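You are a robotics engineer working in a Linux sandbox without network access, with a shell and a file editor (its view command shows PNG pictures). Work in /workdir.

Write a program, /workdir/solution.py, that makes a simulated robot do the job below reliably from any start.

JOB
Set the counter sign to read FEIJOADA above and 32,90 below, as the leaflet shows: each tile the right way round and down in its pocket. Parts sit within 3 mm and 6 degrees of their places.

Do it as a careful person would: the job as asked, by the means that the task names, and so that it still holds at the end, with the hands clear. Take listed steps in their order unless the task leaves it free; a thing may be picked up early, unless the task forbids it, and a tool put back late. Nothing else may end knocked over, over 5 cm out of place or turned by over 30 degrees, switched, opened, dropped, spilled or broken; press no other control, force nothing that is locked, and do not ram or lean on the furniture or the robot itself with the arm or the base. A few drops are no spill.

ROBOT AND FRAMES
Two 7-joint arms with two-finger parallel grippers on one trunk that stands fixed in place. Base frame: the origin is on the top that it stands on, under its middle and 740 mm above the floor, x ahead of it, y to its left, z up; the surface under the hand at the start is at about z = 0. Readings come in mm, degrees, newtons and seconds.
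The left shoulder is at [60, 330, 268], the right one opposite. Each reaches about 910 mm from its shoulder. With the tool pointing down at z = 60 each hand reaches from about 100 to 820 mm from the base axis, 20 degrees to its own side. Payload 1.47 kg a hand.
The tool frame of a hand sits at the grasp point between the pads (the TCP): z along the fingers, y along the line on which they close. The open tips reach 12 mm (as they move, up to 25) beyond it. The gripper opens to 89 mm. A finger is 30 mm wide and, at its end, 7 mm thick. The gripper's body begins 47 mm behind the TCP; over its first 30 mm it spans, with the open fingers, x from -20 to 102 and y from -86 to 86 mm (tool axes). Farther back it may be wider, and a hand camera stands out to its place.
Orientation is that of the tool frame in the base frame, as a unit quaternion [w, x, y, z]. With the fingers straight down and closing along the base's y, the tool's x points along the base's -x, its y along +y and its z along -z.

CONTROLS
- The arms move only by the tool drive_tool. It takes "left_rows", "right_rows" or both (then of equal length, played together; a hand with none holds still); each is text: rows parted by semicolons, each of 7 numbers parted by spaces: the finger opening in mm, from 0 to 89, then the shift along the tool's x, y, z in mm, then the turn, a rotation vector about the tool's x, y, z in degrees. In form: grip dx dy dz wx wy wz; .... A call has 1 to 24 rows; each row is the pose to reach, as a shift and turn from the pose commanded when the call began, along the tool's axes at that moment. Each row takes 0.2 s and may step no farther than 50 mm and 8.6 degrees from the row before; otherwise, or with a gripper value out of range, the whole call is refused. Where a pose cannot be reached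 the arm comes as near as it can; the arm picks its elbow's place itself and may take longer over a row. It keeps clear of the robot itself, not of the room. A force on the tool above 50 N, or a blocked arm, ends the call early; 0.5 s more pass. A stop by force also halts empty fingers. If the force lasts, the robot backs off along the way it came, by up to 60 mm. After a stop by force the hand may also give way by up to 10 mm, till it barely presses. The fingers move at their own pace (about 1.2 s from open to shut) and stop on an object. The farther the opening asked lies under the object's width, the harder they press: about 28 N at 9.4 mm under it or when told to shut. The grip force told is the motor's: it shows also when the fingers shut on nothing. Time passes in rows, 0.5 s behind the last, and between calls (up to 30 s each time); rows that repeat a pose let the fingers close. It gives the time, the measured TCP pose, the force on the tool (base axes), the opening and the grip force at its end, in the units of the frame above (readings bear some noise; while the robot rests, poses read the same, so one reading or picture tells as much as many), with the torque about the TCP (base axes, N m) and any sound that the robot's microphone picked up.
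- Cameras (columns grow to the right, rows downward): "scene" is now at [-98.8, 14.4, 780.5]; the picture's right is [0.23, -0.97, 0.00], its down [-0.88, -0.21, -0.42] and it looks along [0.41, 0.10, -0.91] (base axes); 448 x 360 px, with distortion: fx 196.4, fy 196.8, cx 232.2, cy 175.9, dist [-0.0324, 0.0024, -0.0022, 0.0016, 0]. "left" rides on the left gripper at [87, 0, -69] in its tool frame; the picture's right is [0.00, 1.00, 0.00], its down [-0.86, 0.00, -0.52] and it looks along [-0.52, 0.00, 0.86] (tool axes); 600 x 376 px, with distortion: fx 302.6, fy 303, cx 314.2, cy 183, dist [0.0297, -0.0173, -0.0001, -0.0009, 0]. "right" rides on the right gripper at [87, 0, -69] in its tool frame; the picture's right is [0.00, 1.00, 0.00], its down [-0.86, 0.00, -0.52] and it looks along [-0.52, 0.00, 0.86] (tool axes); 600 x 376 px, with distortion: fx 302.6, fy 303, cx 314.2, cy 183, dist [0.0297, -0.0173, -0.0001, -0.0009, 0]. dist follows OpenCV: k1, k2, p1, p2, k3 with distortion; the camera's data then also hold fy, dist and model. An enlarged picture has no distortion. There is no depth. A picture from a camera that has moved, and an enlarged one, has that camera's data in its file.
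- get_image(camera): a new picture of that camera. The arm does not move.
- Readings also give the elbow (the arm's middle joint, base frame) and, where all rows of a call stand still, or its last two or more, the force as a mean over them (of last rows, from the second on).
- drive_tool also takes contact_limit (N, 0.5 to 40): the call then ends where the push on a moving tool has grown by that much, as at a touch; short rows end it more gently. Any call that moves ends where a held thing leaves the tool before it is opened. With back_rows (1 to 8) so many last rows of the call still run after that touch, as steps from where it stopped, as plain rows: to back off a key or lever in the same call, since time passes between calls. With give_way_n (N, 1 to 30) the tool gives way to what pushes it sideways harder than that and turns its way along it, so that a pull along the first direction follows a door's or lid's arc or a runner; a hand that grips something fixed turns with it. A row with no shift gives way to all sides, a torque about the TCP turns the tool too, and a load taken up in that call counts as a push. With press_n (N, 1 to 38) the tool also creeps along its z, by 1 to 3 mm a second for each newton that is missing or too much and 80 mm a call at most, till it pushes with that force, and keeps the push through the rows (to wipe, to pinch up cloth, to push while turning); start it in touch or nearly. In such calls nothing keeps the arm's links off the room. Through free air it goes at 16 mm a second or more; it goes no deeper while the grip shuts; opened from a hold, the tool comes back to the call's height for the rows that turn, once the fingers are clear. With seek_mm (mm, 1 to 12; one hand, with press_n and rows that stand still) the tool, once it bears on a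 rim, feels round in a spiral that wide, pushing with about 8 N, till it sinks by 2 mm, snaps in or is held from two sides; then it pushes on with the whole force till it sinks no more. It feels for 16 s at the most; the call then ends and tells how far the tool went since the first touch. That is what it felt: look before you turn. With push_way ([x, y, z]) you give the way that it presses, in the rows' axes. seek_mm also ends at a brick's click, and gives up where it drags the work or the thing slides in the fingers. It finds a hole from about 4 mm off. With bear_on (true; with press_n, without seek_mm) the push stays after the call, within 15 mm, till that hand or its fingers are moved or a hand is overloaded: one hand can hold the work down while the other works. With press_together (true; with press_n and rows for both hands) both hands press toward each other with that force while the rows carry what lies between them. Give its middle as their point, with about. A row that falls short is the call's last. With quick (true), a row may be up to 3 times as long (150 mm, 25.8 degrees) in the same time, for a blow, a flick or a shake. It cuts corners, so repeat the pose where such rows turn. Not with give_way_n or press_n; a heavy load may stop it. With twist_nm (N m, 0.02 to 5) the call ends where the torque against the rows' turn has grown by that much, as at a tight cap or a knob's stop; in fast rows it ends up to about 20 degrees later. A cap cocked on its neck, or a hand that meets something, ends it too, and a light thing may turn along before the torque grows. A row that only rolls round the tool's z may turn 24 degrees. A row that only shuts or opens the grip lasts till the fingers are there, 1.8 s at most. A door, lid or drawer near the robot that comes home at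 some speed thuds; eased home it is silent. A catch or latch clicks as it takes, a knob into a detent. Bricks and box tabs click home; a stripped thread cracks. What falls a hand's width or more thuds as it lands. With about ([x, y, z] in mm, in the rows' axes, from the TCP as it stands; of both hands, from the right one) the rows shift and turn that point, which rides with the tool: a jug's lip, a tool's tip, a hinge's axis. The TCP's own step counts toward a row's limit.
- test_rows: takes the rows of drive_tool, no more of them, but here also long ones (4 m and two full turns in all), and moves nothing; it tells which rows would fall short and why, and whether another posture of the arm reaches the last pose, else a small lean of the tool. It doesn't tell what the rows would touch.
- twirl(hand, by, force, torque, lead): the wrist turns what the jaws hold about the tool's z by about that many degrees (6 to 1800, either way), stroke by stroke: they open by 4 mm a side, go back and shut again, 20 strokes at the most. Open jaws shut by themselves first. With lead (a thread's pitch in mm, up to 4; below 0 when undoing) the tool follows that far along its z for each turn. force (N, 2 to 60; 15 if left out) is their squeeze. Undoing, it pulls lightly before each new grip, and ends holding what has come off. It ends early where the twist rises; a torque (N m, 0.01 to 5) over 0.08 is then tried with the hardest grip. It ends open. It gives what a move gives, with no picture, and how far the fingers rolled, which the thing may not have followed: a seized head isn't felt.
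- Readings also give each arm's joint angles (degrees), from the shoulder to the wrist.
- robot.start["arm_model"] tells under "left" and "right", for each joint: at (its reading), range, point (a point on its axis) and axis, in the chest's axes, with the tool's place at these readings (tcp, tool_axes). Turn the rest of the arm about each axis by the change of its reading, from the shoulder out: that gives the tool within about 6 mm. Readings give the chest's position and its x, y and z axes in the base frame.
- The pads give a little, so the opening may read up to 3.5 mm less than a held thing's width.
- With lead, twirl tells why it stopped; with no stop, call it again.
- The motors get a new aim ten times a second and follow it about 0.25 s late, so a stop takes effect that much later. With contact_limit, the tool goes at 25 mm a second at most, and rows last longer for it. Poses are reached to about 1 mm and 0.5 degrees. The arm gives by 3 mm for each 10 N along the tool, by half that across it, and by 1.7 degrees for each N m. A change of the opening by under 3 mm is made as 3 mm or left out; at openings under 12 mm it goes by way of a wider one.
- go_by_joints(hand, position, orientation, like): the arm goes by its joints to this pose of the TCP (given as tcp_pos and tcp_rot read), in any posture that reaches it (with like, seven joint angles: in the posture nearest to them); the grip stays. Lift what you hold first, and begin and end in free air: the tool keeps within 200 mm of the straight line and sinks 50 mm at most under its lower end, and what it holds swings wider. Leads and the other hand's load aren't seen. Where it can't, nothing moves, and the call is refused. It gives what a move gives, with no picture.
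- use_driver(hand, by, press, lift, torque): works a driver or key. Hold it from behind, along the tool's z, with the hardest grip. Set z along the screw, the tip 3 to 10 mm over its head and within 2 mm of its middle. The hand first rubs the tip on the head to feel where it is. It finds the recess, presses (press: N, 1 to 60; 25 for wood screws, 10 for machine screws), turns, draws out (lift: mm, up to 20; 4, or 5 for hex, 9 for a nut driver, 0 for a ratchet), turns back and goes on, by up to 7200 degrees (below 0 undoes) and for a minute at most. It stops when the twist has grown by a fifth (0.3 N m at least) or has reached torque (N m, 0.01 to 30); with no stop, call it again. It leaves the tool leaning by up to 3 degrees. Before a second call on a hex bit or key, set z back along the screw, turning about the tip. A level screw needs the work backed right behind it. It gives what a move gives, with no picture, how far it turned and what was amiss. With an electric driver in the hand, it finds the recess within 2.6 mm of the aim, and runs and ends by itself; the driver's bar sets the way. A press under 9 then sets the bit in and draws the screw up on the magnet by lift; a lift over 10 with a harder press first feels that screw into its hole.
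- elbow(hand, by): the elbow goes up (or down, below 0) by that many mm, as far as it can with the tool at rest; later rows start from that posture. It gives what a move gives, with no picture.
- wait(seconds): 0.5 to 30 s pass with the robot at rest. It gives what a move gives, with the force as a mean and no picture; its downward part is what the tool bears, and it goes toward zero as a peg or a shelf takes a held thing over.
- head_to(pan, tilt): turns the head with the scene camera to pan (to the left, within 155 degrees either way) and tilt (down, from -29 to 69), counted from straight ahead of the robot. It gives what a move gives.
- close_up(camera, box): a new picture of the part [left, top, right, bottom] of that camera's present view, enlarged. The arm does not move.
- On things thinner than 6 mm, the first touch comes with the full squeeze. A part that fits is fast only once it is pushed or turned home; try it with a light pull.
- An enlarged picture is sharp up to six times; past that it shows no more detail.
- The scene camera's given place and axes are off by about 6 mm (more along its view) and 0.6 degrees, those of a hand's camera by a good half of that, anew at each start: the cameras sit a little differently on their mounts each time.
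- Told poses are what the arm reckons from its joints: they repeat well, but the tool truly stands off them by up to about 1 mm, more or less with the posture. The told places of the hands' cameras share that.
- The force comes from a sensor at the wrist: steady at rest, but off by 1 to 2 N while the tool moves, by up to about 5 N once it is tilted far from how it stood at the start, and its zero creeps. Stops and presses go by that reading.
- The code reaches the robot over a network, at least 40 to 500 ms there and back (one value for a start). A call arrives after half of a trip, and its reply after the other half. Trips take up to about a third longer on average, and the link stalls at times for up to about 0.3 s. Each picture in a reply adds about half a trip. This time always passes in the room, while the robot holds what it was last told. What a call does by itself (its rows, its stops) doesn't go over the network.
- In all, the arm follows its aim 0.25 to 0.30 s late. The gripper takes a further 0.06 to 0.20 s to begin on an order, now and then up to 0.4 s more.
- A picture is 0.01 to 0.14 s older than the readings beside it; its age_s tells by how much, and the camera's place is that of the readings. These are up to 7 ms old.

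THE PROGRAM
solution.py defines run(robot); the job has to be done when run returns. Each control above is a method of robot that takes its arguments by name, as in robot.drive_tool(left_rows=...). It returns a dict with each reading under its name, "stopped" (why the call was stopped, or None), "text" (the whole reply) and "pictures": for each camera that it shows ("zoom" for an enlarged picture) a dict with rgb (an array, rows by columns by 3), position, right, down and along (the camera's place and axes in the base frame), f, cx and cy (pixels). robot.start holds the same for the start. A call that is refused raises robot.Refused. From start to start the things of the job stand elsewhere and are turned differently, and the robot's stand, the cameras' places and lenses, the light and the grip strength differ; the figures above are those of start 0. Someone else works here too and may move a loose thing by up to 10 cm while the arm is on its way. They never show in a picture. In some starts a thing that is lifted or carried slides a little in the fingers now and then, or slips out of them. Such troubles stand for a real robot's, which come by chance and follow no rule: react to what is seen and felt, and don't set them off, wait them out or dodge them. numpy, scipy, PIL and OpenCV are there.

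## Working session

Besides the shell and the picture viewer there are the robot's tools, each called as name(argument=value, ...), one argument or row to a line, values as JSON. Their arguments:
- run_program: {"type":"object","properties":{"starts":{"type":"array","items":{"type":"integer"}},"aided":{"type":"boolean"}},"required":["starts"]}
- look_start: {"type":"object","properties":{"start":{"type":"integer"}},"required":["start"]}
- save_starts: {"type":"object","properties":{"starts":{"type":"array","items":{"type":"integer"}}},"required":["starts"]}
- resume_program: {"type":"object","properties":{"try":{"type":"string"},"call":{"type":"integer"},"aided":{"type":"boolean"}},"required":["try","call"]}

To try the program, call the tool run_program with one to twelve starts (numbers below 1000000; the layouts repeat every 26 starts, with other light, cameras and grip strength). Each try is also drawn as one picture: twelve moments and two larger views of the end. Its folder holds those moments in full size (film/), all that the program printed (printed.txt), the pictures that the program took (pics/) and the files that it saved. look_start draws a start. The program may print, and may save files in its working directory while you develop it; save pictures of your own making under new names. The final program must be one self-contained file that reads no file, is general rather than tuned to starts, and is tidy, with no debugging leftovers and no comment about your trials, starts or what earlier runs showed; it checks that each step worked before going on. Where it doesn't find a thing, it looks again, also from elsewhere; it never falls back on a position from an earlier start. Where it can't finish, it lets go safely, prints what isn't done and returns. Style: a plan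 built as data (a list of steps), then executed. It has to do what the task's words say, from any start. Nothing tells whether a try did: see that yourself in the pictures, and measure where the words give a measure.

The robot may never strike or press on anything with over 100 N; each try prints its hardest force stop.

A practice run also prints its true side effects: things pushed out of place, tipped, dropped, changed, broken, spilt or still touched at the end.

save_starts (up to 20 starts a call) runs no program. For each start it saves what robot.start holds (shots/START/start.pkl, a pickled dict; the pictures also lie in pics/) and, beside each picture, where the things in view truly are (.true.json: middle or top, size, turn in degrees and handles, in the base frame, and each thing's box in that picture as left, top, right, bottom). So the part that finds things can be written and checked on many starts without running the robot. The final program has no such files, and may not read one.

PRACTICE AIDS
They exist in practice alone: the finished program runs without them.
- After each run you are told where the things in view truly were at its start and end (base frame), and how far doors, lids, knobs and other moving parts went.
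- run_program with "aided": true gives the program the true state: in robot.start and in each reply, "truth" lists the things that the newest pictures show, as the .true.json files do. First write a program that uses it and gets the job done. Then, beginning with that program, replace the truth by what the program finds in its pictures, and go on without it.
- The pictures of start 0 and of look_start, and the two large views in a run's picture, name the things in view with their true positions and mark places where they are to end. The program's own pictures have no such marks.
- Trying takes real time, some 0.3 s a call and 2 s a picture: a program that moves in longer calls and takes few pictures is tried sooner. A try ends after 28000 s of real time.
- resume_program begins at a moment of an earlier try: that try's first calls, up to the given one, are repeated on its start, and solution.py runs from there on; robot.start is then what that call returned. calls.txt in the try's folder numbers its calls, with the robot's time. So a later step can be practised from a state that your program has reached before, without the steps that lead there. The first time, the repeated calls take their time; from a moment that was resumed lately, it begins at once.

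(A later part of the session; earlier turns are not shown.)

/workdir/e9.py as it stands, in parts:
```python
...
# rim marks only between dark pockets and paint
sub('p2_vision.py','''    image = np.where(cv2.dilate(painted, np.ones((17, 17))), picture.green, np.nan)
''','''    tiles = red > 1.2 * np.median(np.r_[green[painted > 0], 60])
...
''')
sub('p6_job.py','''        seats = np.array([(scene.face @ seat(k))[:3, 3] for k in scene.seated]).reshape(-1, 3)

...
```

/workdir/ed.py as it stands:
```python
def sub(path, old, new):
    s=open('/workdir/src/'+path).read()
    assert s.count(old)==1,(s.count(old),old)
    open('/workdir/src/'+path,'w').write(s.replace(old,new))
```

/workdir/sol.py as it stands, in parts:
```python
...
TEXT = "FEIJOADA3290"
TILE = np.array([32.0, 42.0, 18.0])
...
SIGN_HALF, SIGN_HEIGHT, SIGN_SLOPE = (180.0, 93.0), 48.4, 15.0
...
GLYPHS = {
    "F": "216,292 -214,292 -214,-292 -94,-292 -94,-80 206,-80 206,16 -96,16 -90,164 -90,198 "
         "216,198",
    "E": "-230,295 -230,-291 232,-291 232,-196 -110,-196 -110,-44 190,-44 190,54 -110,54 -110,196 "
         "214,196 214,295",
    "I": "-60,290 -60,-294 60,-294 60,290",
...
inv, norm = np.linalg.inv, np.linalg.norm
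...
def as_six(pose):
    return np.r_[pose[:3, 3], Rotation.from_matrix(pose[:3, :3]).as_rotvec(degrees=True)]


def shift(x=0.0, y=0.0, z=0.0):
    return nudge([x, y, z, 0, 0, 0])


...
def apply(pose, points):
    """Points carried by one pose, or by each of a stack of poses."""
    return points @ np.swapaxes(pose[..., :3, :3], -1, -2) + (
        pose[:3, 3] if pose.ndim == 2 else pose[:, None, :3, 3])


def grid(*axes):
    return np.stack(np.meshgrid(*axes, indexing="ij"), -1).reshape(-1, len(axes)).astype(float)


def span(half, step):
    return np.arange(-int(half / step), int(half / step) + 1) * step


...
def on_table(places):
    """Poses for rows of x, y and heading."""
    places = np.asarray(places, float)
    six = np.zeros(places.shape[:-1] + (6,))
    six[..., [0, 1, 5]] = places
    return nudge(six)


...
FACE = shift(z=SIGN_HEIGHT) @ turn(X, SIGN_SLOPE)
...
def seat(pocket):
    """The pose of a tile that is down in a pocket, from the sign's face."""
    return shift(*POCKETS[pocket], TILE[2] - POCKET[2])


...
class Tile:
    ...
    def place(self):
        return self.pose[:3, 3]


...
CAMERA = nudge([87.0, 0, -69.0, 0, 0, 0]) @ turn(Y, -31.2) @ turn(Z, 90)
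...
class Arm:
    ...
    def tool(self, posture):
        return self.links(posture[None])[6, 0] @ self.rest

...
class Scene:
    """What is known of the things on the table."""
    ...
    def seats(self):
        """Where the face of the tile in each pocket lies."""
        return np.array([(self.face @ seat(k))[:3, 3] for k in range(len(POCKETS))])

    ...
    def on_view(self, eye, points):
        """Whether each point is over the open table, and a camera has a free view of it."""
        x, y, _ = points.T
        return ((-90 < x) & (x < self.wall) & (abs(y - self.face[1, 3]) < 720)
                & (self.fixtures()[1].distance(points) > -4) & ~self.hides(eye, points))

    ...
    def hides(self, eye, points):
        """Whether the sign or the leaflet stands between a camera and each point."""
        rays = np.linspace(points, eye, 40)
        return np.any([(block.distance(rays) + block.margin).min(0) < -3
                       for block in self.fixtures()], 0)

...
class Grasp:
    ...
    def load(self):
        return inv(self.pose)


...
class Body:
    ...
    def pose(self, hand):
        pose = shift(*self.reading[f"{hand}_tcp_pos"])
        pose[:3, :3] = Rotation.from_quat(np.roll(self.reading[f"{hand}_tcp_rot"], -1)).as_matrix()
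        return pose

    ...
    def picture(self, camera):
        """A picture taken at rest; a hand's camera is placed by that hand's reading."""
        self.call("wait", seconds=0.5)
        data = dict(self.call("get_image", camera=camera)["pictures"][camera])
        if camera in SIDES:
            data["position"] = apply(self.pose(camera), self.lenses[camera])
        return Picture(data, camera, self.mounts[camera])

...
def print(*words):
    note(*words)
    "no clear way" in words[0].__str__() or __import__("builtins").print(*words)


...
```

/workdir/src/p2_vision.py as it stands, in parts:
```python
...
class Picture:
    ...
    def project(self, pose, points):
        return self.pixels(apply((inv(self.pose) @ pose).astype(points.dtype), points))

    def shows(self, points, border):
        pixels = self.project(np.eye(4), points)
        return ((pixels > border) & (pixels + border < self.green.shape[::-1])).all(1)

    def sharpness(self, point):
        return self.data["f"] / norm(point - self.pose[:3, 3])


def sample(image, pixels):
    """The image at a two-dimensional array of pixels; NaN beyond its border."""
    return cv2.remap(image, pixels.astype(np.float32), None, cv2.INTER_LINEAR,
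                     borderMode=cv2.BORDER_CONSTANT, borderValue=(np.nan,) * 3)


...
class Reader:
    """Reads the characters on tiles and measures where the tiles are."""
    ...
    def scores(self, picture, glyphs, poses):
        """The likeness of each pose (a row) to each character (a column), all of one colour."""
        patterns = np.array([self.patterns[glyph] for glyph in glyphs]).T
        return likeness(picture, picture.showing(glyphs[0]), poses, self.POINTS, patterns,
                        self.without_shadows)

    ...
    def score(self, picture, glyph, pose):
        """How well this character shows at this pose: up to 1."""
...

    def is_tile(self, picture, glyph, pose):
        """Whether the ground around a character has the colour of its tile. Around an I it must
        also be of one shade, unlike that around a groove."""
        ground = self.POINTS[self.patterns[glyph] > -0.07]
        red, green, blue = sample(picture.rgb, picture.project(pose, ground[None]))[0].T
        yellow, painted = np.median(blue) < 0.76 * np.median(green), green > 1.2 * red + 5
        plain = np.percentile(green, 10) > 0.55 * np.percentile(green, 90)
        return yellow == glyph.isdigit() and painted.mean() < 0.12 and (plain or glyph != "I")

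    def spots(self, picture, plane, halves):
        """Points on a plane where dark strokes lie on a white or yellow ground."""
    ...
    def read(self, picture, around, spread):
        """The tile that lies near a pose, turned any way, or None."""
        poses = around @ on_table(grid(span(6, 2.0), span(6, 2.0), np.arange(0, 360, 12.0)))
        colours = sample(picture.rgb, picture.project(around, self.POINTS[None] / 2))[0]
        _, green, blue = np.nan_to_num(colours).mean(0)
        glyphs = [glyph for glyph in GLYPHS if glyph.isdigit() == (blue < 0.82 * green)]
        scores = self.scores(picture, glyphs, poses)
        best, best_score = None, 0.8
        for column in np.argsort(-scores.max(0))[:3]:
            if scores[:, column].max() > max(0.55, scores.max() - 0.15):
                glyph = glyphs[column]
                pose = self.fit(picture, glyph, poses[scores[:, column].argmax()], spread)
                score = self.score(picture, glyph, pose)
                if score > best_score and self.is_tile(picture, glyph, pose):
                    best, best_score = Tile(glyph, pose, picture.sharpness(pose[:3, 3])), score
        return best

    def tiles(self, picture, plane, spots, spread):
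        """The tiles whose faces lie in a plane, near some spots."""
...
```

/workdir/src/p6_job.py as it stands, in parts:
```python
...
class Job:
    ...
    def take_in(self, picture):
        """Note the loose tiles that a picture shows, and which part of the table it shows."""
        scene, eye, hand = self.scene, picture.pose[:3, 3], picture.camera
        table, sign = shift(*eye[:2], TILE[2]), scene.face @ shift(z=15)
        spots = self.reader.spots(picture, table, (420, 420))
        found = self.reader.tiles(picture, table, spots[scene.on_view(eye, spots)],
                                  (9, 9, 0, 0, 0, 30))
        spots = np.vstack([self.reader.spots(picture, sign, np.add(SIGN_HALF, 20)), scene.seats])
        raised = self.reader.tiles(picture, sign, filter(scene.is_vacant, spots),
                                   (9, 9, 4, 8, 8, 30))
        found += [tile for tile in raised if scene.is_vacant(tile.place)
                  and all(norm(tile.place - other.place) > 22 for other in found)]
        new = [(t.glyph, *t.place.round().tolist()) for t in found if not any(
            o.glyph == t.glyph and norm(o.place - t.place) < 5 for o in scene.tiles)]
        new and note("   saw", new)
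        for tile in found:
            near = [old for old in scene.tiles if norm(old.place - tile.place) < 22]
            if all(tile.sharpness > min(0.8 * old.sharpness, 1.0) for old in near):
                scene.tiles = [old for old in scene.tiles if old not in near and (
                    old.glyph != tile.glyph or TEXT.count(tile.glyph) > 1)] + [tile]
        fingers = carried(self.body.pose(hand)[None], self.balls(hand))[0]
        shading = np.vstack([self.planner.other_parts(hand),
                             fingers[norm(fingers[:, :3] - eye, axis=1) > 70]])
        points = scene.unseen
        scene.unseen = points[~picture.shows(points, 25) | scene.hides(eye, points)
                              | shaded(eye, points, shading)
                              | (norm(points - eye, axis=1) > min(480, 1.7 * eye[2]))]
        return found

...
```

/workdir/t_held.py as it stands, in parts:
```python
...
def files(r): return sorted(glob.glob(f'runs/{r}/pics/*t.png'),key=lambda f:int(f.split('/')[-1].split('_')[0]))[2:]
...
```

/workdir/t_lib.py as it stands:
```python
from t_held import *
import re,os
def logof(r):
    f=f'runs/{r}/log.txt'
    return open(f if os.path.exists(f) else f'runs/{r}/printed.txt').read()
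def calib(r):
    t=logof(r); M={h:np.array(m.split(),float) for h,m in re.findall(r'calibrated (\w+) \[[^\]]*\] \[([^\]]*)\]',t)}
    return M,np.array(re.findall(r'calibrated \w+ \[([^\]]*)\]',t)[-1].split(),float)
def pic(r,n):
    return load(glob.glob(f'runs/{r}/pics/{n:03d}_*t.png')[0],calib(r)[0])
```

```bash
cd /workdir; cat src_v2/p*.py | python3 -c "
import sys
open('sol_old.py','w').write(sys.stdin.read().replace('@GLYPHS@\n',open('src/glyph_block.txt').read()))"
cat > t_rim.py <<'EOF'
from t_lib import *
import sol_old, builtins
R=[]
for r in sys.argv[1:]:
    M,truth=calib(r); rd=Reader(); face=on_table(truth)@FACE; filled=set()
    for f in files(r):
        p=load(f,M); tool=p.told@inv(CAMERA); l=apply(inv(face),tool[:3,3])
        if not ((abs(l[:2])<(190,80)).all() and l[2]<120): continue
        for k in set(range(12))-filled:
            if p.shows((face@seat(k))[None,:3,3],20)[0] and rd.scores(p,TEXT[k],face@seat(k)@on_table(grid(span(4,2.),span(4,2.),[0]))).max()>.85: filled.add(k)
        if len(filled)==12: break
        row=[]
        for fn in (sol_old.fit_sign,fit_sign):
            q,m=fn(p,face,set(range(12))-filled,(1.5,1.5,.4,.05,.05,.4)); row+=[*as_six(inv(face)@q)[:2],len(m)]
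        R.append(row+[int(r.split('start')[1]),int(f.split('/')[-1].split('_')[0])])
R=np.array(R); builtins.print(len(R),R[:,[0,1,3,4]].std(0),np.median(R[:,[2,5]],axis=0))
builtins.print(R[np.argsort(-abs(R[:,:2]-R[:,3:5]).max(1))[:10]]); builtins.print(R[np.argsort(-abs(R[:,3:5]).max(1))[:8]]); builtins.print(R[np.argsort(R[:,5])[:10]])
EOF
python3 t_rim.py $(ls runs | grep -E '^0(19|20)')
```

```text
370 [0.95 0.96 0.9  0.96] [70.5 70.5]
[[ -3.42  -0.44  13.     0.5   -0.43  20.    11.   316.  ]
 [ -3.61   0.01  14.    -0.24   0.02  20.     8.   371.  ]
 [ -2.45   2.4   14.     0.49   2.42  19.     6.   366.  ]
 [ -0.81   0.09 148.    -0.4    0.07 148.     8.    77.  ]
 [ -0.41   1.53  48.    -0.55   1.24  48.    24.   408.  ]
 [ -0.55   0.18  41.    -0.38   0.37  41.    31.   315.  ]
 [ -0.66  -0.03  18.    -0.76  -0.03  15.    13.   334.  ]
 [ -0.52   0.14  16.    -0.61   0.14  14.     4.   370.  ]
 [ -1.3    1.11 133.    -1.22   1.11 132.    10.   161.  ]
 [ -0.73   1.7  132.    -0.66   1.71 132.    28.   206.  ]]
[[  0.96   3.24  62.     0.96   3.24  62.     6.   342.  ]
 [  0.86   3.06  48.     0.86   3.06  48.     6.   349.  ]
 [  2.76   0.32  20.     2.76   0.32  20.    27.   540.  ]
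 [  1.28   2.73 138.     1.31   2.74 134.     6.    68.  ]
 [  2.6    0.25  20.     2.6    0.25  20.    27.   497.  ]
 [  2.56   0.41  20.     2.56   0.41  20.    27.   581.  ]
 [  2.53   0.92  39.     2.53   0.92  39.    27.   391.  ]
 [  2.45   1.25  40.     2.45   1.25  40.    27.   433.  ]]
[[  0.     0.     2.     0.     0.     2.    24.   479.  ]
 [ -0.82   1.84  13.    -0.82   1.84  13.     8.   331.  ]
 [ -0.72   0.21  14.    -0.72   0.21  14.    31.   398.  ]
 [ -0.45  -0.56  14.    -0.45  -0.56  14.    27.   472.  ]
 [  0.82  -0.36  14.     0.82  -0.36  14.    13.   385.  ]
 [  0.05   0.54  14.     0.05   0.54  14.     7.   398.  ]
 [ -0.65   0.69  14.    -0.65   0.69  14.     4.   404.  ]
 [ -0.52   0.14  16.    -0.61   0.14  14.     4.   370.  ]
 [ -0.66  -0.03  18.    -0.76  -0.03  15.    13.   334.  ]
 [ -2.45   2.4   14.     0.49   2.42  19.     6.   366.  ]]
```

```bash
cd /workdir; cat > t_det.py <<'EOF'
from t_lib import *
import sol_old, builtins,pickle,time
from builtins import print
L=pickle.load(open('layouts.pkl','rb')); rd=Reader(); ro=sol_old.Reader(); n=0; tot=0; T=0; SC=[]
for r in sys.argv[1:]:
    M,truth=calib(r); l=L[int(r.split('start')[1])%26]; sc=Scene(); sc.face=on_table(truth)@FACE; sc.leaflet=on_table(l['leaflet']); sc.wall=truth[0]+470
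    for f in files(r):
        p=load(f,M); eye=p.pose[:3,3]; n+=1; t0=time.time()
        table, sign = shift(*eye[:2], TILE[2]), sc.face @ shift(z=15)
        sp=rd.spots(p,table,(420,420)); new=rd.tiles(p,table,sp[sc.on_view(eye,sp)],(9,9,0,0,0,30))
        sp2=rd.spots(p,sign,np.add(SIGN_HALF,20))
        up=rd.tiles(p,sign,np.vstack([sp2,sc.seats]),(9,9,4,8,8,30)); up=[t for t in up if all(norm(t.place-o.place)>22 for o in new)]; T+=time.time()-t0
        old=ro.tiles(p,table,(420,420),lambda s:p.sharpness(s)>.45 and -90<s[0]<sc.wall and not sc.hides(eye,s[None])[0]); tot+=len(old)
        tag=f'{r[4:]}/{f.split("/")[-1][:3]}'
        d=[('-' if a is old else '+')+t.glyph+str(t.place[:2].round()) for a,b in ((old,new),(new,old)) for t in a if not any(o.glyph==t.glyph and norm(o.place-t.place)<3 for o in b)]
        for t in up:
            k=norm(sc.seats-t.place,axis=1).argmin()
            if norm(sc.seats[k]-t.place)>9 or TEXT[k]!=t.glyph: d.append('sign:'+t.glyph+str(apply(inv(sc.face),t.place).round())+'%.2f'%rd.score(p,t.glyph,t.pose))
        SC+=[rd.score(p,'I',t.pose) for t in new if t.glyph=='I']
        if d: print(tag,*d,flush=True)
print(n,tot,T/n,np.sort(SC)[:10])
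EOF
(python3 t_det.py 019_start20 019_start24 019_start6 020_start38 > view/a.txt &  python3 t_det.py 019_start8 020_start27 020_start9 020_start13 > view/b.txt; wait); cat view/a.txt view/b.txt
```

```text
start20/059 sign:J[-199.   32.    9.]0.81
start20/155 sign:F[-75.  23.  63.]0.82
start6/118 sign:F[-137.   26.    1.]0.99
start38/070 -I[411. 395.]
242 288 1.9618999987594352 [0.85 0.92 0.97 0.99 0.99 0.99 1.   1.   1.  ]
start9/140 sign:F[-130.   24.   62.]0.85
start9/354 sign:P[-141.   23.   11.]0.84
229 256 2.1266815683206617 [0.98 0.98 0.99 0.99 0.99 0.99 0.99 1.   1.  ]
```

```bash
cd /workdir; cat > e10.py <<'EOF'
from ed import sub
sub('p2_vision.py','''    def is_tile(self, picture, glyph, pose):
        """Whether the ground around a character has the colour of its tile. Around an I it must
        also be of one shade, unlike that around a groove."""
        ground = self.POINTS[self.patterns[glyph] > -0.07]
        red, green, blue = sample(picture.rgb, picture.project(pose, ground[None]))[0].T
        yellow, painted = np.median(blue) < 0.76 * np.median(green), green > 1.2 * red + 5
        plain = np.percentile(green, 10) > 0.55 * np.percentile(green, 90)
        return yellow == glyph.isdigit() and painted.mean() < 0.12 and (plain or glyph != "I")
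''','''    def ground(self, picture, tile):
        """The red, green and blue of the points around a tile's character."""
        points = self.POINTS[self.patterns[tile.glyph] > -0.07]
        return sample(picture.rgb, picture.project(tile.pose, points[None]))[0].T

    def has_colour(self, picture, tile):
        """Whether a figure stands on yellow, or a letter on white."""
        red, green, blue = self.ground(picture, tile)
        yellow, painted = np.median(blue) < 0.76 * np.median(green), green > 1.2 * red + 5
        return yellow == tile.glyph.isdigit() and painted.mean() < 0.12

    def is_groove(self, picture, tile):
        """Whether what was read as an I has ground of different shades to its two sides."""
        dark, bright = np.percentile(self.ground(picture, tile)[1], (10, 90))
        return tile.glyph == "I" and dark < 0.55 * bright
''')
sub('p2_vision.py','''                score = self.score(picture, glyph, pose)
                if score > best_score and self.is_tile(picture, glyph, pose):
                    best, best_score = Tile(glyph, pose, picture.sharpness(pose[:3, 3])), score
''','''                tile = Tile(glyph, pose, picture.sharpness(pose[:3, 3]))
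                score = self.score(picture, glyph, pose)
                if score > best_score and self.has_colour(picture, tile):
                    best, best_score = tile, score
''')
sub('p6_job.py','''                  and all(norm(tile.place - other.place) > 22 for other in found)]
''','''                  and all(norm(tile.place - other.place) > 22 for other in found)
                  and not self.reader.is_groove(picture, tile)]
''')
EOF
python3 e10.py; python3 build.py final; cat > summ.sh <<'EOF'
#!/bin/bash
# unusual events in the logs of a run
for d in runs/$1_*; do echo "== $d $(grep -c '   down' $d/log.txt) downs, $(grep -c 'no clear way' $d/log.txt) noway, $(grep -c 'search' $d/log.txt) searches, $(grep -c '  drag' $d/log.txt) drags, $(grep -c '  lay' $d/log.txt) lays"; grep -E "STOP|SLIP|gone|Trace|Error|Not done|^set.*(clear|reach|seen to|fingers$|sit|go down|pocket)|^inspect|^withdraw|^calibrate " $d/log.txt | cut -c1-210; done
EOF
chmod +x summ.sh
```

```text
(no output)
```

run_program(
  starts=[14,15,17,18,19,21,22,23,25,42,38,27],
)

```text
start 14: the program ran to its end; ended at 639 s after 395 calls; force stops 0; side effects: none; picture: runs/021_start14/film.png
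truly, at the start (base frame, mm): letter f tile middle [367.0, -129.0, 9.0], turned 141.0 degrees; letter e tile middle [98.0, -16.0, 9.0], turned 105.0 degrees; letter i tile middle [402.0, 599.0, 9.0], turned -108.0 degrees; letter j tile middle [324.0, 520.0, 9.0], turned 177.0 degrees; letter o tile middle [308.0, -28.0, 9.0], turned 52.0 degrees; letter d tile middle [453.0, -255.0, 9.0], turned 127.0 degrees; letter a tile middle [346.0, -231.0, 9.0], turned -125.0 degrees; figure two tile middle [377.0, 11.0, 9.0], turned -79.0 degrees; figure nine tile middle [224.0, -97.0, 9.0], turned 100.0 degrees; figure zero tile middle [233.0, 731.0, 9.0], turned 146.0 degrees; counter sign middle [306.0, 250.0, 36.0], turned -90.0 degrees; sign leaflet middle [571.0, 157.0, 133.0], turned -102.0 degrees; letter r tile middle [420.0, 500.0, 9.0], turned -93.0 degrees; figure five tile middle [335.0, 580.0, 9.0], turned -83.0 degrees
truly, at the end (base frame, mm): letter f tile middle [327.0, 390.0, 57.0], turned -90.0 degrees; letter e tile middle [327.0, 350.0, 57.0], turned -90.0 degrees; letter i tile middle [327.0, 310.0, 57.0], turned -90.0 degrees; letter j tile middle [327.0, 270.0, 57.0], turned -90.0 degrees; letter o tile middle [326.0, 230.0, 56.0], turned 90.0 degrees; letter a tile middle [327.0, 190.0, 57.0], turned -90.0 degrees; letter d tile middle [327.0, 150.0, 57.0], turned -90.0 degrees; letter a tile middle [327.0, 110.0, 57.0], turned -89.0 degrees; figure three tile middle [257.0, 290.0, 38.0], turned -90.0 degrees; figure two tile middle [257.0, 250.0, 38.0], turned -90.0 degrees; figure nine tile middle [257.0, 194.0, 38.0], turned -90.0 degrees; figure zero tile middle [258.0, 154.0, 38.0], turned 90.0 degrees
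set the E: the E slipped out of the fingers
All tiles are set.

start 15: the program ran to its end; ended at 1175 s after 611 calls; force stops 0; side effects: none; picture: runs/021_start15/film.png
truly, at the start (base frame, mm): letter f tile middle [536.0, -282.0, 9.0], turned 94.0 degrees; letter e tile middle [182.0, -177.0, 9.0], turned -57.0 degrees; letter i tile middle [488.0, 465.0, 9.0], turned -122.0 degrees; letter j tile middle [347.0, 309.0, 9.0], turned -121.0 degrees; letter o tile middle [482.0, -145.0, 9.0], turned -106.0 degrees; letter d tile middle [298.0, -341.0, 9.0], turned -2.0 degrees; letter a tile middle [226.0, -337.0, 9.0], turned -49.0 degrees; figure three tile middle [164.0, 196.0, 9.0], turned 121.0 degrees; figure two tile middle [298.0, -172.0, 9.0], turned -15.0 degrees; figure nine tile middle [130.0, -257.0, 9.0], turned 7.0 degrees; figure zero tile middle [355.0, 488.0, 9.0], turned -84.0 degrees; sign leaflet middle [577.0, 166.0, 133.0], turned -89.0 degrees; counter sign middle [306.0, 50.0, 36.0], turned -90.0 degrees; letter r tile middle [420.0, 300.0, 9.0], turned -93.0 degrees; figure five tile middle [335.0, 380.0, 9.0], turned -83.0 degrees
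truly, at the end (base frame, mm): letter f tile middle [326.0, 190.0, 56.0], turned -90.0 degrees; letter e tile middle [326.0, 150.0, 56.0], turned -90.0 degrees; letter i tile middle [327.0, 110.0, 57.0], turned -90.0 degrees; letter j tile middle [326.0, 70.0, 56.0], turned -90.0 degrees; letter o tile middle [326.0, 30.0, 56.0], turned -90.0 degrees; letter a tile middle [327.0, -10.0, 57.0], turned -90.0 degrees; letter d tile middle [326.0, -50.0, 56.0], turned -90.0 degrees; letter a tile middle [326.0, -90.0, 56.0], turned -90.0 degrees; figure three tile middle [257.0, 90.0, 38.0], turned -90.0 degrees; figure two tile middle [257.0, 49.0, 38.0], turned -90.0 degrees; figure nine tile middle [257.0, -6.0, 38.0], turned -90.0 degrees; figure zero tile middle [257.0, -46.0, 38.0], turned 90.0 degrees
set the O: the O slipped out of the fingers
set the 9: the arm can't go in this way
set the 9: the arm can't go in this way
set the 9: the 9 is out of reach
All tiles are set.

start 17: the program ran to its end; ended at 719 s after 362 calls; force stops 0; side effects: none; picture: runs/021_start17/film.png
truly, at the start (base frame, mm): letter f tile middle [428.0, -170.0, 9.0], turned 129.0 degrees; letter e tile middle [299.0, -88.0, 9.0], turned -105.0 degrees; letter i tile middle [556.0, 506.0, 9.0], turned -134.0 degrees; letter j tile middle [294.0, 375.0, 9.0], turned 71.0 degrees; letter o tile middle [467.0, -71.0, 9.0], turned -2.0 degrees; letter a tile middle [248.0, 447.0, 9.0], turned -88.0 degrees; letter d tile middle [412.0, -314.0, 9.0], turned 61.0 degrees; letter a tile middle [177.0, -307.0, 9.0], turned 165.0 degrees; figure three tile middle [162.0, 401.0, 9.0], turned -77.0 degrees; figure two tile middle [237.0, -189.0, 9.0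], turned 39.0 degrees; figure nine tile middle [171.0, -222.0, 9.0], turned -148.0 degrees; figure zero tile middle [301.0, 641.0, 9.0], turned -58.0 degrees; sign leaflet middle [590.0, 187.0, 133.0], turned -92.0 degrees; counter sign middle [306.0, 150.0, 36.0], turned -90.0 degrees; letter r tile middle [420.0, 400.0, 9.0], turned -93.0 degrees; figure five tile middle [335.0, 480.0, 9.0], turned -83.0 degrees
truly, at the end (base frame, mm): letter f tile middle [327.0, 290.0, 57.0], turned -90.0 degrees; letter e tile middle [327.0, 250.0, 57.0], turned -90.0 degrees; letter i tile middle [326.0, 210.0, 57.0], turned -90.0 degrees; letter j tile middle [326.0, 170.0, 56.0], turned -90.0 degrees; letter o tile middle [326.0, 130.0, 56.0], turned 90.0 degrees; letter a tile middle [326.0, 90.0, 56.0], turned -90.0 degrees; letter d tile middle [326.0, 50.0, 57.0], turned -90.0 degrees; letter a tile middle [326.0, 10.0, 56.0], turned -90.0 degrees; figure three tile middle [257.0, 190.0, 38.0], turned -90.0 degrees; figure two tile middle [257.0, 150.0, 38.0], turned -90.0 degrees; figure nine tile middle [257.0, 94.0, 38.0], turned -90.0 degrees; figure zero tile middle [257.0, 54.0, 38.0], turned 90.0 degrees
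All tiles are set.

start 18: the program ran to its end; ended at 824 s after 418 calls; force stops 0; side effects: none; picture: runs/021_start18/film.png
truly, at the start (base frame, mm): letter f tile middle [359.0, -130.0, 9.0], turned 142.0 degrees; letter e tile middle [100.0, -134.0, 9.0], turned -61.0 degrees; letter i tile middle [367.0, 461.0, 9.0], turned 43.0 degrees; letter j tile middle [266.0, 393.0, 9.0], turned -131.0 degrees; letter o tile middle [214.0, -98.0, 9.0], turned 159.0 degrees; letter d tile middle [339.0, -306.0, 9.0], turned -37.0 degrees; letter a tile middle [218.0, -335.0, 9.0], turned -87.0 degrees; figure three tile middle [187.0, 392.0, 9.0], turned -116.0 degrees; figure two tile middle [267.0, -239.0, 9.0], turned -138.0 degrees; figure nine tile middle [182.0, -270.0, 9.0], turned 155.0 degrees; figure zero tile middle [294.0, 577.0, 9.0], turned -15.0 degrees; sign leaflet middle [551.0, 87.0, 133.0], turned -78.0 degrees; counter sign middle [256.0, 150.0, 36.0], turned -90.0 degrees; letter r tile middle [370.0, 400.0, 9.0], turned -93.0 degrees
truly, at the end (base frame, mm): letter f tile middle [276.0, 290.0, 57.0], turned -90.0 degrees; letter e tile middle [277.0, 250.0, 57.0], turned -90.0 degrees; letter i tile middle [277.0, 210.0, 57.0], turned -90.0 degrees; letter j tile middle [277.0, 170.0, 57.0], turned -90.0 degrees; letter o tile middle [277.0, 130.0, 57.0], turned 90.0 degrees; letter a tile middle [277.0, 90.0, 57.0], turned -90.0 degrees; letter d tile middle [277.0, 49.0, 57.0], turned -90.0 degrees; letter a tile middle [276.0, 10.0, 56.0], turned -90.0 degrees; figure three tile middle [207.0, 190.0, 38.0], turned -90.0 degrees; figure two tile middle [208.0, 150.0, 38.0], turned -90.0 degrees;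 figure nine tile middle [207.0, 94.0, 38.0], turned -90.0 degrees; figure zero tile middle [207.0, 54.0, 38.0], turned 90.0 degrees
set the A: the fingers did not get hold of the tile
set the A: the arm can't go in this way
set the A: the tile was not where it had been seen
All tiles are set.

start 19: the program ran to its end; ended at 716 s after 370 calls; force stops 0; side effects: none; picture: runs/021_start19/film.png
truly, at the start (base frame, mm): letter f tile middle [449.0, -230.0, 9.0], turned 153.0 degrees; letter e tile middle [148.0, -2.0, 9.0], turned 1.0 degrees; letter i tile middle [494.0, 528.0, 9.0], turned 5.0 degrees; letter j tile middle [337.0, 401.0, 9.0], turned -168.0 degrees; letter o tile middle [426.0, -77.0, 9.0], turned 75.0 degrees; letter d tile middle [315.0, -284.0, 9.0], turned -129.0 degrees; letter a tile middle [111.0, -205.0, 9.0], turned 86.0 degrees; figure three tile middle [169.0, 381.0, 9.0], turned -108.0 degrees; figure two tile middle [316.0, -78.0, 9.0], turned 5.0 degrees; figure nine tile middle [168.0, -73.0, 9.0], turned 172.0 degrees; figure zero tile middle [501.0, 616.0, 9.0], turned 102.0 degrees; sign leaflet middle [585.0, 202.0, 133.0], turned -91.0 degrees; counter sign middle [306.0, 150.0, 36.0], turned -90.0 degrees; letter r tile middle [420.0, 400.0, 9.0], turned -93.0 degrees; figure five tile middle [335.0, 480.0, 9.0], turned -83.0 degrees
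truly, at the end (base frame, mm): letter f tile middle [326.0, 290.0, 56.0], turned -90.0 degrees; letter e tile middle [327.0, 250.0, 57.0], turned -90.0 degrees; letter i tile middle [326.0, 210.0, 56.0], turned -90.0 degrees; letter j tile middle [327.0, 170.0, 57.0], turned -90.0 degrees; letter o tile middle [326.0, 129.0, 56.0], turned -90.0 degrees; letter a tile middle [327.0, 10.0, 57.0], turned -90.0 degrees; letter d tile middle [326.0, 50.0, 56.0], turned -90.0 degrees; letter a tile middle [326.0, 90.0, 57.0], turned -90.0 degrees; figure three tile middle [257.0, 190.0, 38.0], turned -90.0 degrees; figure two tile middle [257.0, 149.0, 38.0], turned -90.0 degrees; figure nine tile middle [257.0, 94.0, 38.0], turned -90.0 degrees; figure zero tile middle [257.0, 54.0, 38.0], turned 90.0 degrees
set the 2: the tile was not where it had been seen
All tiles are set.

start 21: the program ran to its end; ended at 716 s after 393 calls; force stops 0; side effects: none; picture: runs/021_start21/film.png
truly, at the start (base frame, mm): letter f tile middle [436.0, 52.0, 9.0], turned -81.0 degrees; letter e tile middle [170.0, 140.0, 9.0], turned -61.0 degrees; letter i tile middle [406.0, 633.0, 9.0], turned 72.0 degrees; letter j tile middle [301.0, 506.0, 9.0], turned 126.0 degrees; letter o tile middle [267.0, 26.0, 9.0], turned -128.0 degrees; letter d tile middle [371.0, -230.0, 9.0], turned 72.0 degrees; letter a tile middle [277.0, -136.0, 9.0], turned -31.0 degrees; figure two tile middle [382.0, -114.0, 9.0], turned -16.0 degrees; figure nine tile middle [124.0, 40.0, 9.0], turned 99.0 degrees; figure zero tile middle [418.0, 696.0, 9.0], turned -112.0 degrees; counter sign middle [306.0, 250.0, 36.0], turned -90.0 degrees; sign leaflet middle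 [580.0, 355.0, 133.0], turned -97.0 degrees
truly, at the end (base frame, mm): letter f tile middle [326.0, 389.0, 56.0], turned -90.0 degrees; letter e tile middle [326.0, 350.0, 56.0], turned -90.0 degrees; letter i tile middle [327.0, 310.0, 57.0], turned 90.0 degrees; letter j tile middle [326.0, 270.0, 56.0], turned -90.0 degrees; letter o tile middle [326.0, 230.0, 57.0], turned -90.0 degrees; letter a tile middle [326.0, 190.0, 56.0], turned -90.0 degrees; letter d tile middle [327.0, 150.0, 57.0], turned -90.0 degrees; letter a tile middle [326.0, 109.0, 56.0], turned -90.0 degrees; figure three tile middle [257.0, 289.0, 38.0], turned -90.0 degrees; figure two tile middle [257.0, 250.0, 38.0], turned -90.0 degrees; figure nine tile middle [257.0, 194.0, 38.0], turned -90.0 degrees; figure zero tile middle [257.0, 154.0, 38.0], turned 90.0 degrees
set the O: the tile was not where it had been seen
set the 3: the 3 slipped out of the fingers
All tiles are set.

start 22: the program ran to its end; ended at 627 s after 364 calls; force stops 0; side effects: none; picture: runs/021_start22/film.png
truly, at the start (base frame, mm): letter f tile middle [429.0, -31.0, 9.0], turned 68.0 degrees; letter e tile middle [205.0, -77.0, 9.0], turned -17.0 degrees; letter i tile middle [415.0, 606.0, 9.0], turned -48.0 degrees; letter j tile middle [256.0, 496.0, 9.0], turned 159.0 degrees; letter o tile middle [335.0, -8.0, 9.0], turned -162.0 degrees; letter d tile middle [344.0, -280.0, 9.0], turned -8.0 degrees; letter a tile middle [208.0, -217.0, 9.0], turned -58.0 degrees; figure two tile middle [458.0, -93.0, 9.0], turned 83.0 degrees; figure nine tile middle [285.0, -84.0, 9.0], turned -85.0 degrees; figure zero tile middle [347.0, 712.0, 9.0], turned -165.0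 degrees; counter sign middle [306.0, 250.0, 36.0], turned -90.0 degrees; sign leaflet middle [576.0, 237.0, 133.0], turned -91.0 degrees; letter r tile middle [420.0, 500.0, 9.0], turned -93.0 degrees
truly, at the end (base frame, mm): letter f tile middle [327.0, 390.0, 57.0], turned -90.0 degrees; letter e tile middle [327.0, 350.0, 57.0], turned -90.0 degrees; letter i tile middle [326.0, 310.0, 57.0], turned 90.0 degrees; letter j tile middle [326.0, 270.0, 56.0], turned -90.0 degrees; letter o tile middle [327.0, 230.0, 57.0], turned 90.0 degrees; letter a tile middle [327.0, 190.0, 57.0], turned -90.0 degrees; letter d tile middle [327.0, 150.0, 57.0], turned -90.0 degrees; letter a tile middle [327.0, 110.0, 57.0], turned -90.0 degrees; figure three tile middle [257.0, 290.0, 38.0], turned -90.0 degrees; figure two tile middle [257.0, 250.0, 38.0], turned -90.0 degrees; figure nine tile middle [257.0, 194.0, 38.0], turned -90.0 degrees; figure zero tile middle [257.0, 154.0, 38.0], turned -90.0 degrees
set the 2: the tile was not where it had been seen
All tiles are set.

start 23: the program ran to its end; ended at 904 s after 480 calls; force stops 0; side effects: none; picture: runs/021_start23/film.png
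truly, at the start (base frame, mm): letter f tile middle [446.0, -209.0, 9.0], turned 174.0 degrees; letter e tile middle [105.0, -51.0, 9.0], turned 106.0 degrees; letter i tile middle [612.0, 426.0, 9.0], turned 65.0 degrees; letter j tile middle [308.0, 344.0, 9.0], turned -83.0 degrees; letter o tile middle [449.0, -123.0, 9.0], turned -150.0 degrees; letter a tile middle [195.0, 435.0, 9.0], turned 155.0 degrees; letter d tile middle [283.0, -384.0, 9.0], turned 16.0 degrees; letter a tile middle [161.0, -351.0, 9.0], turned 154.0 degrees; figure three tile middle [167.0, 305.0, 9.0], turned -115.0 degrees; figure two tile middle [252.0, -137.0, 9.0], turned -139.0 degrees; figure nine tile middle [355.0, -276.0, 9.0], turned 101.0 degrees; figure zero tile middle [331.0, 526.0, 9.0], turned 67.0 degrees; counter sign middle [306.0, 100.0, 36.0], turned -90.0 degrees; sign leaflet middle [580.0, 152.0, 133.0], turned -92.0 degrees; letter r tile middle [420.0, 350.0, 9.0], turned -93.0 degrees
truly, at the end (base frame, mm): letter f tile middle [326.0, 240.0, 57.0], turned -90.0 degrees; letter e tile middle [326.0, 200.0, 56.0], turned -90.0 degrees; letter i tile middle [326.0, 159.0, 56.0], turned -90.0 degrees; letter j tile middle [326.0, 119.0, 56.0], turned -90.0 degrees; letter o tile middle [326.0, 80.0, 56.0], turned -90.0 degrees; letter a tile middle [327.0, 40.0, 57.0], turned -90.0 degrees; letter d tile middle [327.0, 0.0, 57.0], turned -90.0 degrees; letter a tile middle [326.0, -40.0, 56.0], turned -90.0 degrees; figure three tile middle [257.0, 140.0, 38.0], turned -90.0 degrees; figure two tile middle [258.0, 100.0, 38.0], turned -90.0 degrees; figure nine tile middle [257.0, 44.0, 38.0], turned -90.0 degrees; figure zero tile middle [258.0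, 4.0, 38.0], turned 90.0 degrees
set the I: the tile does not lie well in the fingers
set the A: the A slipped out of the fingers
set the A: the tile did not go down into its pocket
All tiles are set.

start 25: the program ran to its end; ended at 774 s after 473 calls; force stops 0; side effects: none; picture: runs/021_start25/film.png
truly, at the start (base frame, mm): letter f tile middle [392.0, -183.0, 9.0], turned -5.0 degrees; letter e tile middle [209.0, -51.0, 9.0], turned 162.0 degrees; letter i tile middle [384.0, 579.0, 9.0], turned 156.0 degrees; letter j tile middle [305.0, 437.0, 9.0], turned -12.0 degrees; letter o tile middle [343.0, -75.0, 9.0], turned -133.0 degrees; letter d tile middle [208.0, -223.0, 9.0], turned 161.0 degrees; letter a tile middle [21.0, -194.0, 9.0], turned -79.0 degrees; figure two tile middle [297.0, -179.0, 9.0], turned -6.0 degrees; figure nine tile middle [116.0, -175.0, 9.0], turned -49.0 degrees; figure zero tile middle [248.0, 470.0, 9.0], turned -6.0 degrees; sign leaflet middle [565.0, 308.0, 133.0], turned -83.0 degrees; counter sign middle [256.0, 200.0, 36.0], turned -90.0 degrees; letter r tile middle [370.0, 450.0, 9.0], turned -93.0 degrees
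truly, at the end (base frame, mm): letter f tile middle [277.0, 340.0, 57.0], turned -90.0 degrees; letter e tile middle [276.0, 300.0, 56.0], turned -90.0 degrees; letter i tile middle [276.0, 260.0, 56.0], turned 90.0 degrees; letter j tile middle [277.0, 220.0, 57.0], turned -91.0 degrees; letter o tile middle [276.0, 180.0, 56.0], turned -90.0 degrees; letter a tile middle [276.0, 60.0, 56.0], turned -90.0 degrees; letter d tile middle [276.0, 100.0, 56.0], turned -90.0 degrees; letter a tile middle [276.0, 140.0, 56.0], turned -90.0 degrees; figure three tile middle [207.0, 240.0, 38.0], turned -89.0 degrees; figure two tile middle [207.0, 200.0, 38.0], turned -90.0 degrees; figure nine tile middle [207.0, 144.0, 38.0], turned -90.0 degrees; figure zero tile middle [207.0, 104.0, 38.0], turned -90.0 degrees
set the A: the fingers did not get hold of the tile
set the A: the tile was not where it had been seen
All tiles are set.

start 42: the program ran to its end; ended at 899 s after 482 calls; force stops 0; side effects: none; picture: runs/021_start42/film.png
truly, at the start (base frame, mm): letter f tile middle [408.0, -266.0, 9.0], turned -8.0 degrees; letter e tile middle [295.0, -188.0, 9.0], turned 58.0 degrees; letter i tile middle [418.0, 368.0, 9.0], turned 106.0 degrees; letter j tile middle [321.0, 309.0, 9.0], turned 97.0 degrees; letter o tile middle [441.0, -99.0, 9.0], turned -34.0 degrees; letter a tile middle [261.0, 352.0, 9.0], turned -180.0 degrees; letter d tile middle [458.0, -333.0, 9.0], turned -115.0 degrees; letter a tile middle [279.0, -425.0, 9.0], turned 137.0 degrees; figure three tile middle [157.0, 223.0, 9.0], turned 118.0 degrees; figure two tile middle [257.0, -314.0, 9.0], turned 79.0 degrees; figure nine tile middle [163.0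, -224.0, 9.0], turned -106.0 degrees; figure zero tile middle [391.0, 500.0, 9.0], turned -92.0 degrees; sign leaflet middle [597.0, 38.0, 133.0], turned -95.0 degrees; counter sign middle [306.0, 50.0, 36.0], turned -90.0 degrees; letter r tile middle [420.0, 300.0, 9.0], turned -93.0 degrees
truly, at the end (base frame, mm): letter f tile middle [326.0, 190.0, 56.0], turned -90.0 degrees; letter e tile middle [326.0, 150.0, 57.0], turned -90.0 degrees; letter i tile middle [327.0, 110.0, 57.0], turned -90.0 degrees; letter j tile middle [327.0, 70.0, 57.0], turned -90.0 degrees; letter o tile middle [327.0, 30.0, 57.0], turned 90.0 degrees; letter a tile middle [326.0, -10.0, 56.0], turned -90.0 degrees; letter d tile middle [326.0, -50.0, 56.0], turned -90.0 degrees; letter a tile middle [326.0, -90.0, 56.0], turned -90.0 degrees; figure three tile middle [257.0, 90.0, 38.0], turned -90.0 degrees; figure two tile middle [257.0, 50.0, 38.0], turned -90.0 degrees; figure nine tile middle [257.0, -6.0, 38.0], turned -90.0 degrees; figure zero tile middle [257.0, -46.0, 38.0], turned 90.0 degrees
All tiles are set.

start 38: the program ran to its end; ended at 663 s after 371 calls; force stops 0; side effects: none; picture: runs/021_start38/film.png
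truly, at the start (base frame, mm): letter f tile middle [491.0, -152.0, 9.0], turned -1.0 degrees; letter e tile middle [150.0, -71.0, 9.0], turned 43.0 degrees; letter i tile middle [412.0, 394.0, 9.0], turned -149.0 degrees; letter j tile middle [342.0, 308.0, 9.0], turned -9.0 degrees; letter o tile middle [339.0, -218.0, 9.0], turned -166.0 degrees; letter a tile middle [220.0, 334.0, 9.0], turned 99.0 degrees; letter d tile middle [359.0, -383.0, 9.0], turned -112.0 degrees; letter a tile middle [259.0, -220.0, 9.0], turned 68.0 degrees; figure three tile middle [62.0, 245.0, 9.0], turned 1.0 degrees; figure two tile middle [442.0, -213.0, 9.0], turned -10.0 degrees; figure nine tile middle [176.0, -177.0, 9.0], turned -74.0 degrees; figure zero tile middle [406.0, 482.0, 9.0], turned 9.0 degrees; counter sign middle [306.0, 50.0, 36.0], turned -90.0 degrees; sign leaflet middle [607.0, 143.0, 133.0], turned -99.0 degrees; letter r tile middle [420.0, 300.0, 9.0], turned -93.0 degrees; figure five tile middle [335.0, 380.0, 9.0], turned -83.0 degrees
truly, at the end (base frame, mm): letter f tile middle [326.0, 190.0, 56.0], turned -90.0 degrees; letter e tile middle [326.0, 150.0, 56.0], turned -90.0 degrees; letter i tile middle [326.0, 110.0, 56.0], turned 90.0 degrees; letter j tile middle [326.0, 70.0, 56.0], turned -90.0 degrees; letter o tile middle [327.0, 30.0, 57.0], turned -90.0 degrees; letter a tile middle [326.0, -90.0, 57.0], turned -90.0 degrees; letter d tile middle [326.0, -50.0, 56.0], turned -90.0 degrees; letter a tile middle [326.0, -10.0, 57.0], turned -90.0 degrees; figure three tile middle [257.0, 90.0, 38.0], turned -90.0 degrees; figure two tile middle [257.0, 50.0, 38.0], turned -90.0 degrees; figure nine tile middle [257.0, -6.0, 38.0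], turned -90.0 degrees; figure zero tile middle [257.0, -46.0, 38.0], turned -90.0 degrees
All tiles are set.

start 27: the program ran to its end; ended at 662 s after 434 calls; force stops 0; side effects: none; picture: runs/021_start27/film.png
truly, at the start (base frame, mm): letter f tile middle [457.0, -174.0, 9.0], turned 110.0 degrees; letter e tile middle [255.0, -38.0, 9.0], turned -76.0 degrees; letter i tile middle [463.0, 603.0, 9.0], turned -57.0 degrees; letter j tile middle [282.0, 496.0, 9.0], turned 92.0 degrees; letter o tile middle [369.0, -8.0, 9.0], turned -37.0 degrees; letter a tile middle [200.0, 592.0, 9.0], turned 82.0 degrees; letter d tile middle [338.0, -165.0, 9.0], turned -69.0 degrees; letter a tile middle [294.0, -246.0, 9.0], turned 171.0 degrees; figure two tile middle [297.0, -94.0, 9.0], turned -92.0 degrees; figure nine tile middle [113.0, 49.0, 9.0], turned -29.0 degrees; figure zero tile middle [298.0, 783.0, 9.0], turned 15.0 degrees; counter sign middle [306.0, 250.0, 36.0], turned -90.0 degrees; sign leaflet middle [566.0, 132.0, 133.0], turned -90.0 degrees; letter r tile middle [420.0, 500.0, 9.0], turned -93.0 degrees
truly, at the end (base frame, mm): letter f tile middle [326.0, 390.0, 56.0], turned -90.0 degrees; letter e tile middle [327.0, 350.0, 57.0], turned -90.0 degrees; letter i tile middle [326.0, 310.0, 56.0], turned -90.0 degrees; letter j tile middle [326.0, 270.0, 56.0], turned -90.0 degrees; letter o tile middle [326.0, 230.0, 56.0], turned -90.0 degrees; letter a tile middle [326.0, 189.0, 56.0], turned -90.0 degrees; letter d tile middle [327.0, 150.0, 57.0], turned -90.0 degrees; letter a tile middle [326.0, 110.0, 56.0], turned -90.0 degrees; figure three tile middle [257.0, 290.0, 38.0], turned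 -90.0 degrees; figure two tile middle [257.0, 250.0, 38.0], turned -90.0 degrees; figure nine tile middle [257.0, 194.0, 38.0], turned -90.0 degrees; figure zero tile middle [257.0, 154.0, 38.0], turned 91.0 degrees
set the D: the fingers did not get hold of the tile
set the D: the tile was not where it had been seen
All tiles are set.
```

```bash
cd /workdir; ./summ.sh 021; grep -v "pic" runs/021_start15/log.txt | awk '/take 2/{f=1} f' | grep -v -E "seated|down|inspect|search|sign \[" | cut -c1-210 | head -50
```

```text
== runs/021_start14 22 downs, 0 noway, 12 searches, 0 drags, 0 lays
   STOPPED go_by_joints 172.7 stopped (left hand): the held thing left the tool; the commanded pose is now the measured one
   SLIP [[-0.72, -0.08, -0.69, 366.0], [0.02, 0.99, -0.14, 222.6], [0.7, -0.12, -0.71, 140.4]] 172.7
set the E: the E slipped out of the fingers
== runs/021_start15 36 downs, 0 noway, 11 searches, 16 drags, 1 lays
   STOPPED go_by_joints 321.6 stopped (left hand): the held thing left the tool; the commanded pose is now the measured one
   SLIP [[-0.01, -0.97, 0.26, 308.7], [-1.0, 0.01, -0.0, 22.0], [0.0, -0.26, -0.97, 153.7]] 321.6
set the O: the O slipped out of the fingers
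set the 9: the 9 is out of reach
== runs/021_start17 13 downs, 5 noway, 10 searches, 0 drags, 0 lays
== runs/021_start18 22 downs, 0 noway, 5 searches, 0 drags, 1 lays
== runs/021_start19 19 downs, 1 noway, 6 searches, 0 drags, 0 lays
== runs/021_start21 28 downs, 2 noway, 6 searches, 0 drags, 0 lays
   STOPPED go_by_joints 499.6 stopped (left hand): the held thing left the tool; the commanded pose is now the measured one
   SLIP [[-0.2, 0.97, -0.1, 228.5], [0.98, 0.2, 0.04, 456.0], [0.06, -0.09, -0.99, 147.8]] 499.6
set the 3: the 3 slipped out of the fingers
== runs/021_start22 19 downs, 0 noway, 8 searches, 0 drags, 0 lays
== runs/021_start23 38 downs, 2 noway, 13 searches, 2 drags, 1 lays
set the I: the tile does not lie well in the fingers
   STOPPED go_by_joints 574.8 stopped (left hand): the held thing left the tool; the commanded pose is now the measured one
   SLIP [[-0.39, -0.9, 0.2, 402.1], [-0.92, 0.38, -0.1, -119.5], [0.01, -0.22, -0.97, 221.0]] 574.8
set the A: the A slipped out of the fingers
set the A: the tile did not go down into its pocket
== runs/021_start25 29 downs, 1 noway, 7 searches, 0 drags, 3 lays
set the F: the right arm found no clear way
== runs/021_start27 53 downs, 0 noway, 5 searches, 1 drags, 0 lays
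== runs/021_start38 22 downs, 1 noway, 3 searches, 1 drags, 0 lays
== runs/021_start42 24 downs, 6 noway, 37 searches, 0 drags, 0 lays
  take 2 right [ 298. -172.   18.] cost 30 32.0 0 [ 34. -25.  -0. 163.  -0.  42. 139.]
   in False [ 0.3  0.5  0.  -0.1  0.1  0. ]
  lay [ 370. -229.   18.] [ 18. -16.   0. 156.  -0.  41. 108.]
   held 2 [-0.26  1.04 -0.59  0.53  0.01  0.01] [0.97 0.97] -0.0
   in False [ 0.2  0.6 -0.4 -0.  -0.2  0.2]
  take 2 right [ 370. -229.   18.] cost 0 42.0 21 [  18.  -16.    0.  156.   -0.   40. -162.]
   in False [ 0.6 -0.4 -0.1  0.2 -0.1  0.1]
  insert 15 [ 71.  -4.  -0. 141. -22.  41.  -3.]
   held 2 [ 0.78 -0.04 -0.03 -0.03  0.49 -0.  ] [0.97 0.97] -1.0
  drag 9 left [ 129. -257.   18.] [103.  38.   0.] 22 [  61.   44.    7.   78.   32.   78. -126.]
   move: go_by_joints was refused: it found no way there; n [-120.  -10.   -5.  105.   -1.   85.    1.] [ -20.  -10.    0.  105.    0.   85. -126.]
   in False [-0.1  0.  -0.1 -0.  -0.2  0.1]
   touch False [-0.2  0.3 -3.6]
  drag 9 left [ 129. -256.   18.] [103.  38.   0.] 28 [  54.   58.    9.   63.   41.   93. -129.]
   in False [-0.1 -0.4  0.1  0.  -0.1 -0.3]
   touch False [-0.4  0.1 -4.2]
  drag 9 right [ 128. -256.   18.] [103.  38.   0.] 37 [ 86. -32.   8. 169. -14.  79. 159.]
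   in False [-0.  -0.2 -0.  -0.1  0.2  0. ]
   touch False [ 0.1 -0.3 -4. ]
  drag 9 right [ 128. -257.   18.] [103.  38.   0.] 58 [ 39. -27.  36. 162.   1.  78. 156.]
   in False [ 0.8 -0.1  0.3 -0.1  0.2  0.2]
   touch False [ 0.1 -0.2 -3.6]
  drag 9 left [ 128. -257.   18.] [110.   0.   0.] 42 [  48.   35.   14.  105.   61.   61. -132.]
   in False [-0.3 -0.3  0.3  0.1 -0.1  0.1]
   touch False [ 0.  -0.2 -4. ]
  drag 9 right [ 128. -257.   18.] [-19. 108.   0.] 49 [  55.  -30.  -39.  163.   -2.   78. -153.]
   in False [-0.7 -0.2  0.1  0.  -0.1 -0.1]
   touch False [ 0.6 -0.3 -4.1]
  drag 9 right [ 129. -257.   18.] [110.   0.   0.] 103 [ -36.   19.   69.  143.   -8.   88. -164.]
   in False [ 0.2  0.1  0.1 -0.  -0.   0.2]
   touch False [ 0.1 -0.2 -3.6]
  drag 9 left [ 129. -257.   18.] [103. -38.   0.] 87 [  37.   23.   34.  127.   98.   33. -144.]
   in False [ 0.5 -0.6 -0.2  0.   0.1  0. ]
   touch False [ 0.4 -0.2 -4. ]
  drag 9 left [ 130. -258.   18.] [103.  38.   0.] 161 [  59.   27.   10.  107.   48.   51. -115.]
   in False [-0.4  0.4  0.2 -0.1  0.1  0.1]
   touch False [-0.1  0.5 -3.5]
  drag 9 left [ 129. -257.   18.] [103.  38.   0.] 183 [  61.   17.   16.  124.   70.   24. -107.]
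   in False [ 0.  -0.3 -0.2 -0.   0.1 -0. ]
   touch False [-0.2 -0.5 -3.5]
  drag 9 left [ 129. -258.   18.] [103. -38.   0.] 307 [ 81.  16.   2. 126. -89.  15. 106.]
    left hand would fall short: row 5 (row 5: the arm would meet the robot's body; short by 15.0 mm and 0.0 degrees; no clear posture 
set the 9: the arm can't go in this way
  drag 9 right [ 129. -258.   18.] [46. 39.  0.] 94 [125.  19. -68. 143.   7.  88. 164.]
   in False [ 0.4  0.3  0.2 -0.2 -0.   0.1]
   touch False [ 0.5 -0.  -3.5]
  drag 9 right [ 130. -258.   18.] [103. -38.   0.] 434 [  3. -30.  52. 159.  12.  81. 157.]
   in False [ 0.1 -0.5  0.1  0.   0.1 -0.2]
   touch False [ 0.5 -0.3 -3.3]
  drag 9 right [ 130. -258.   18.] [103.  38.   0.] 543 [  -3.  -31.   -1.  168.   16.   80. -162.]
```

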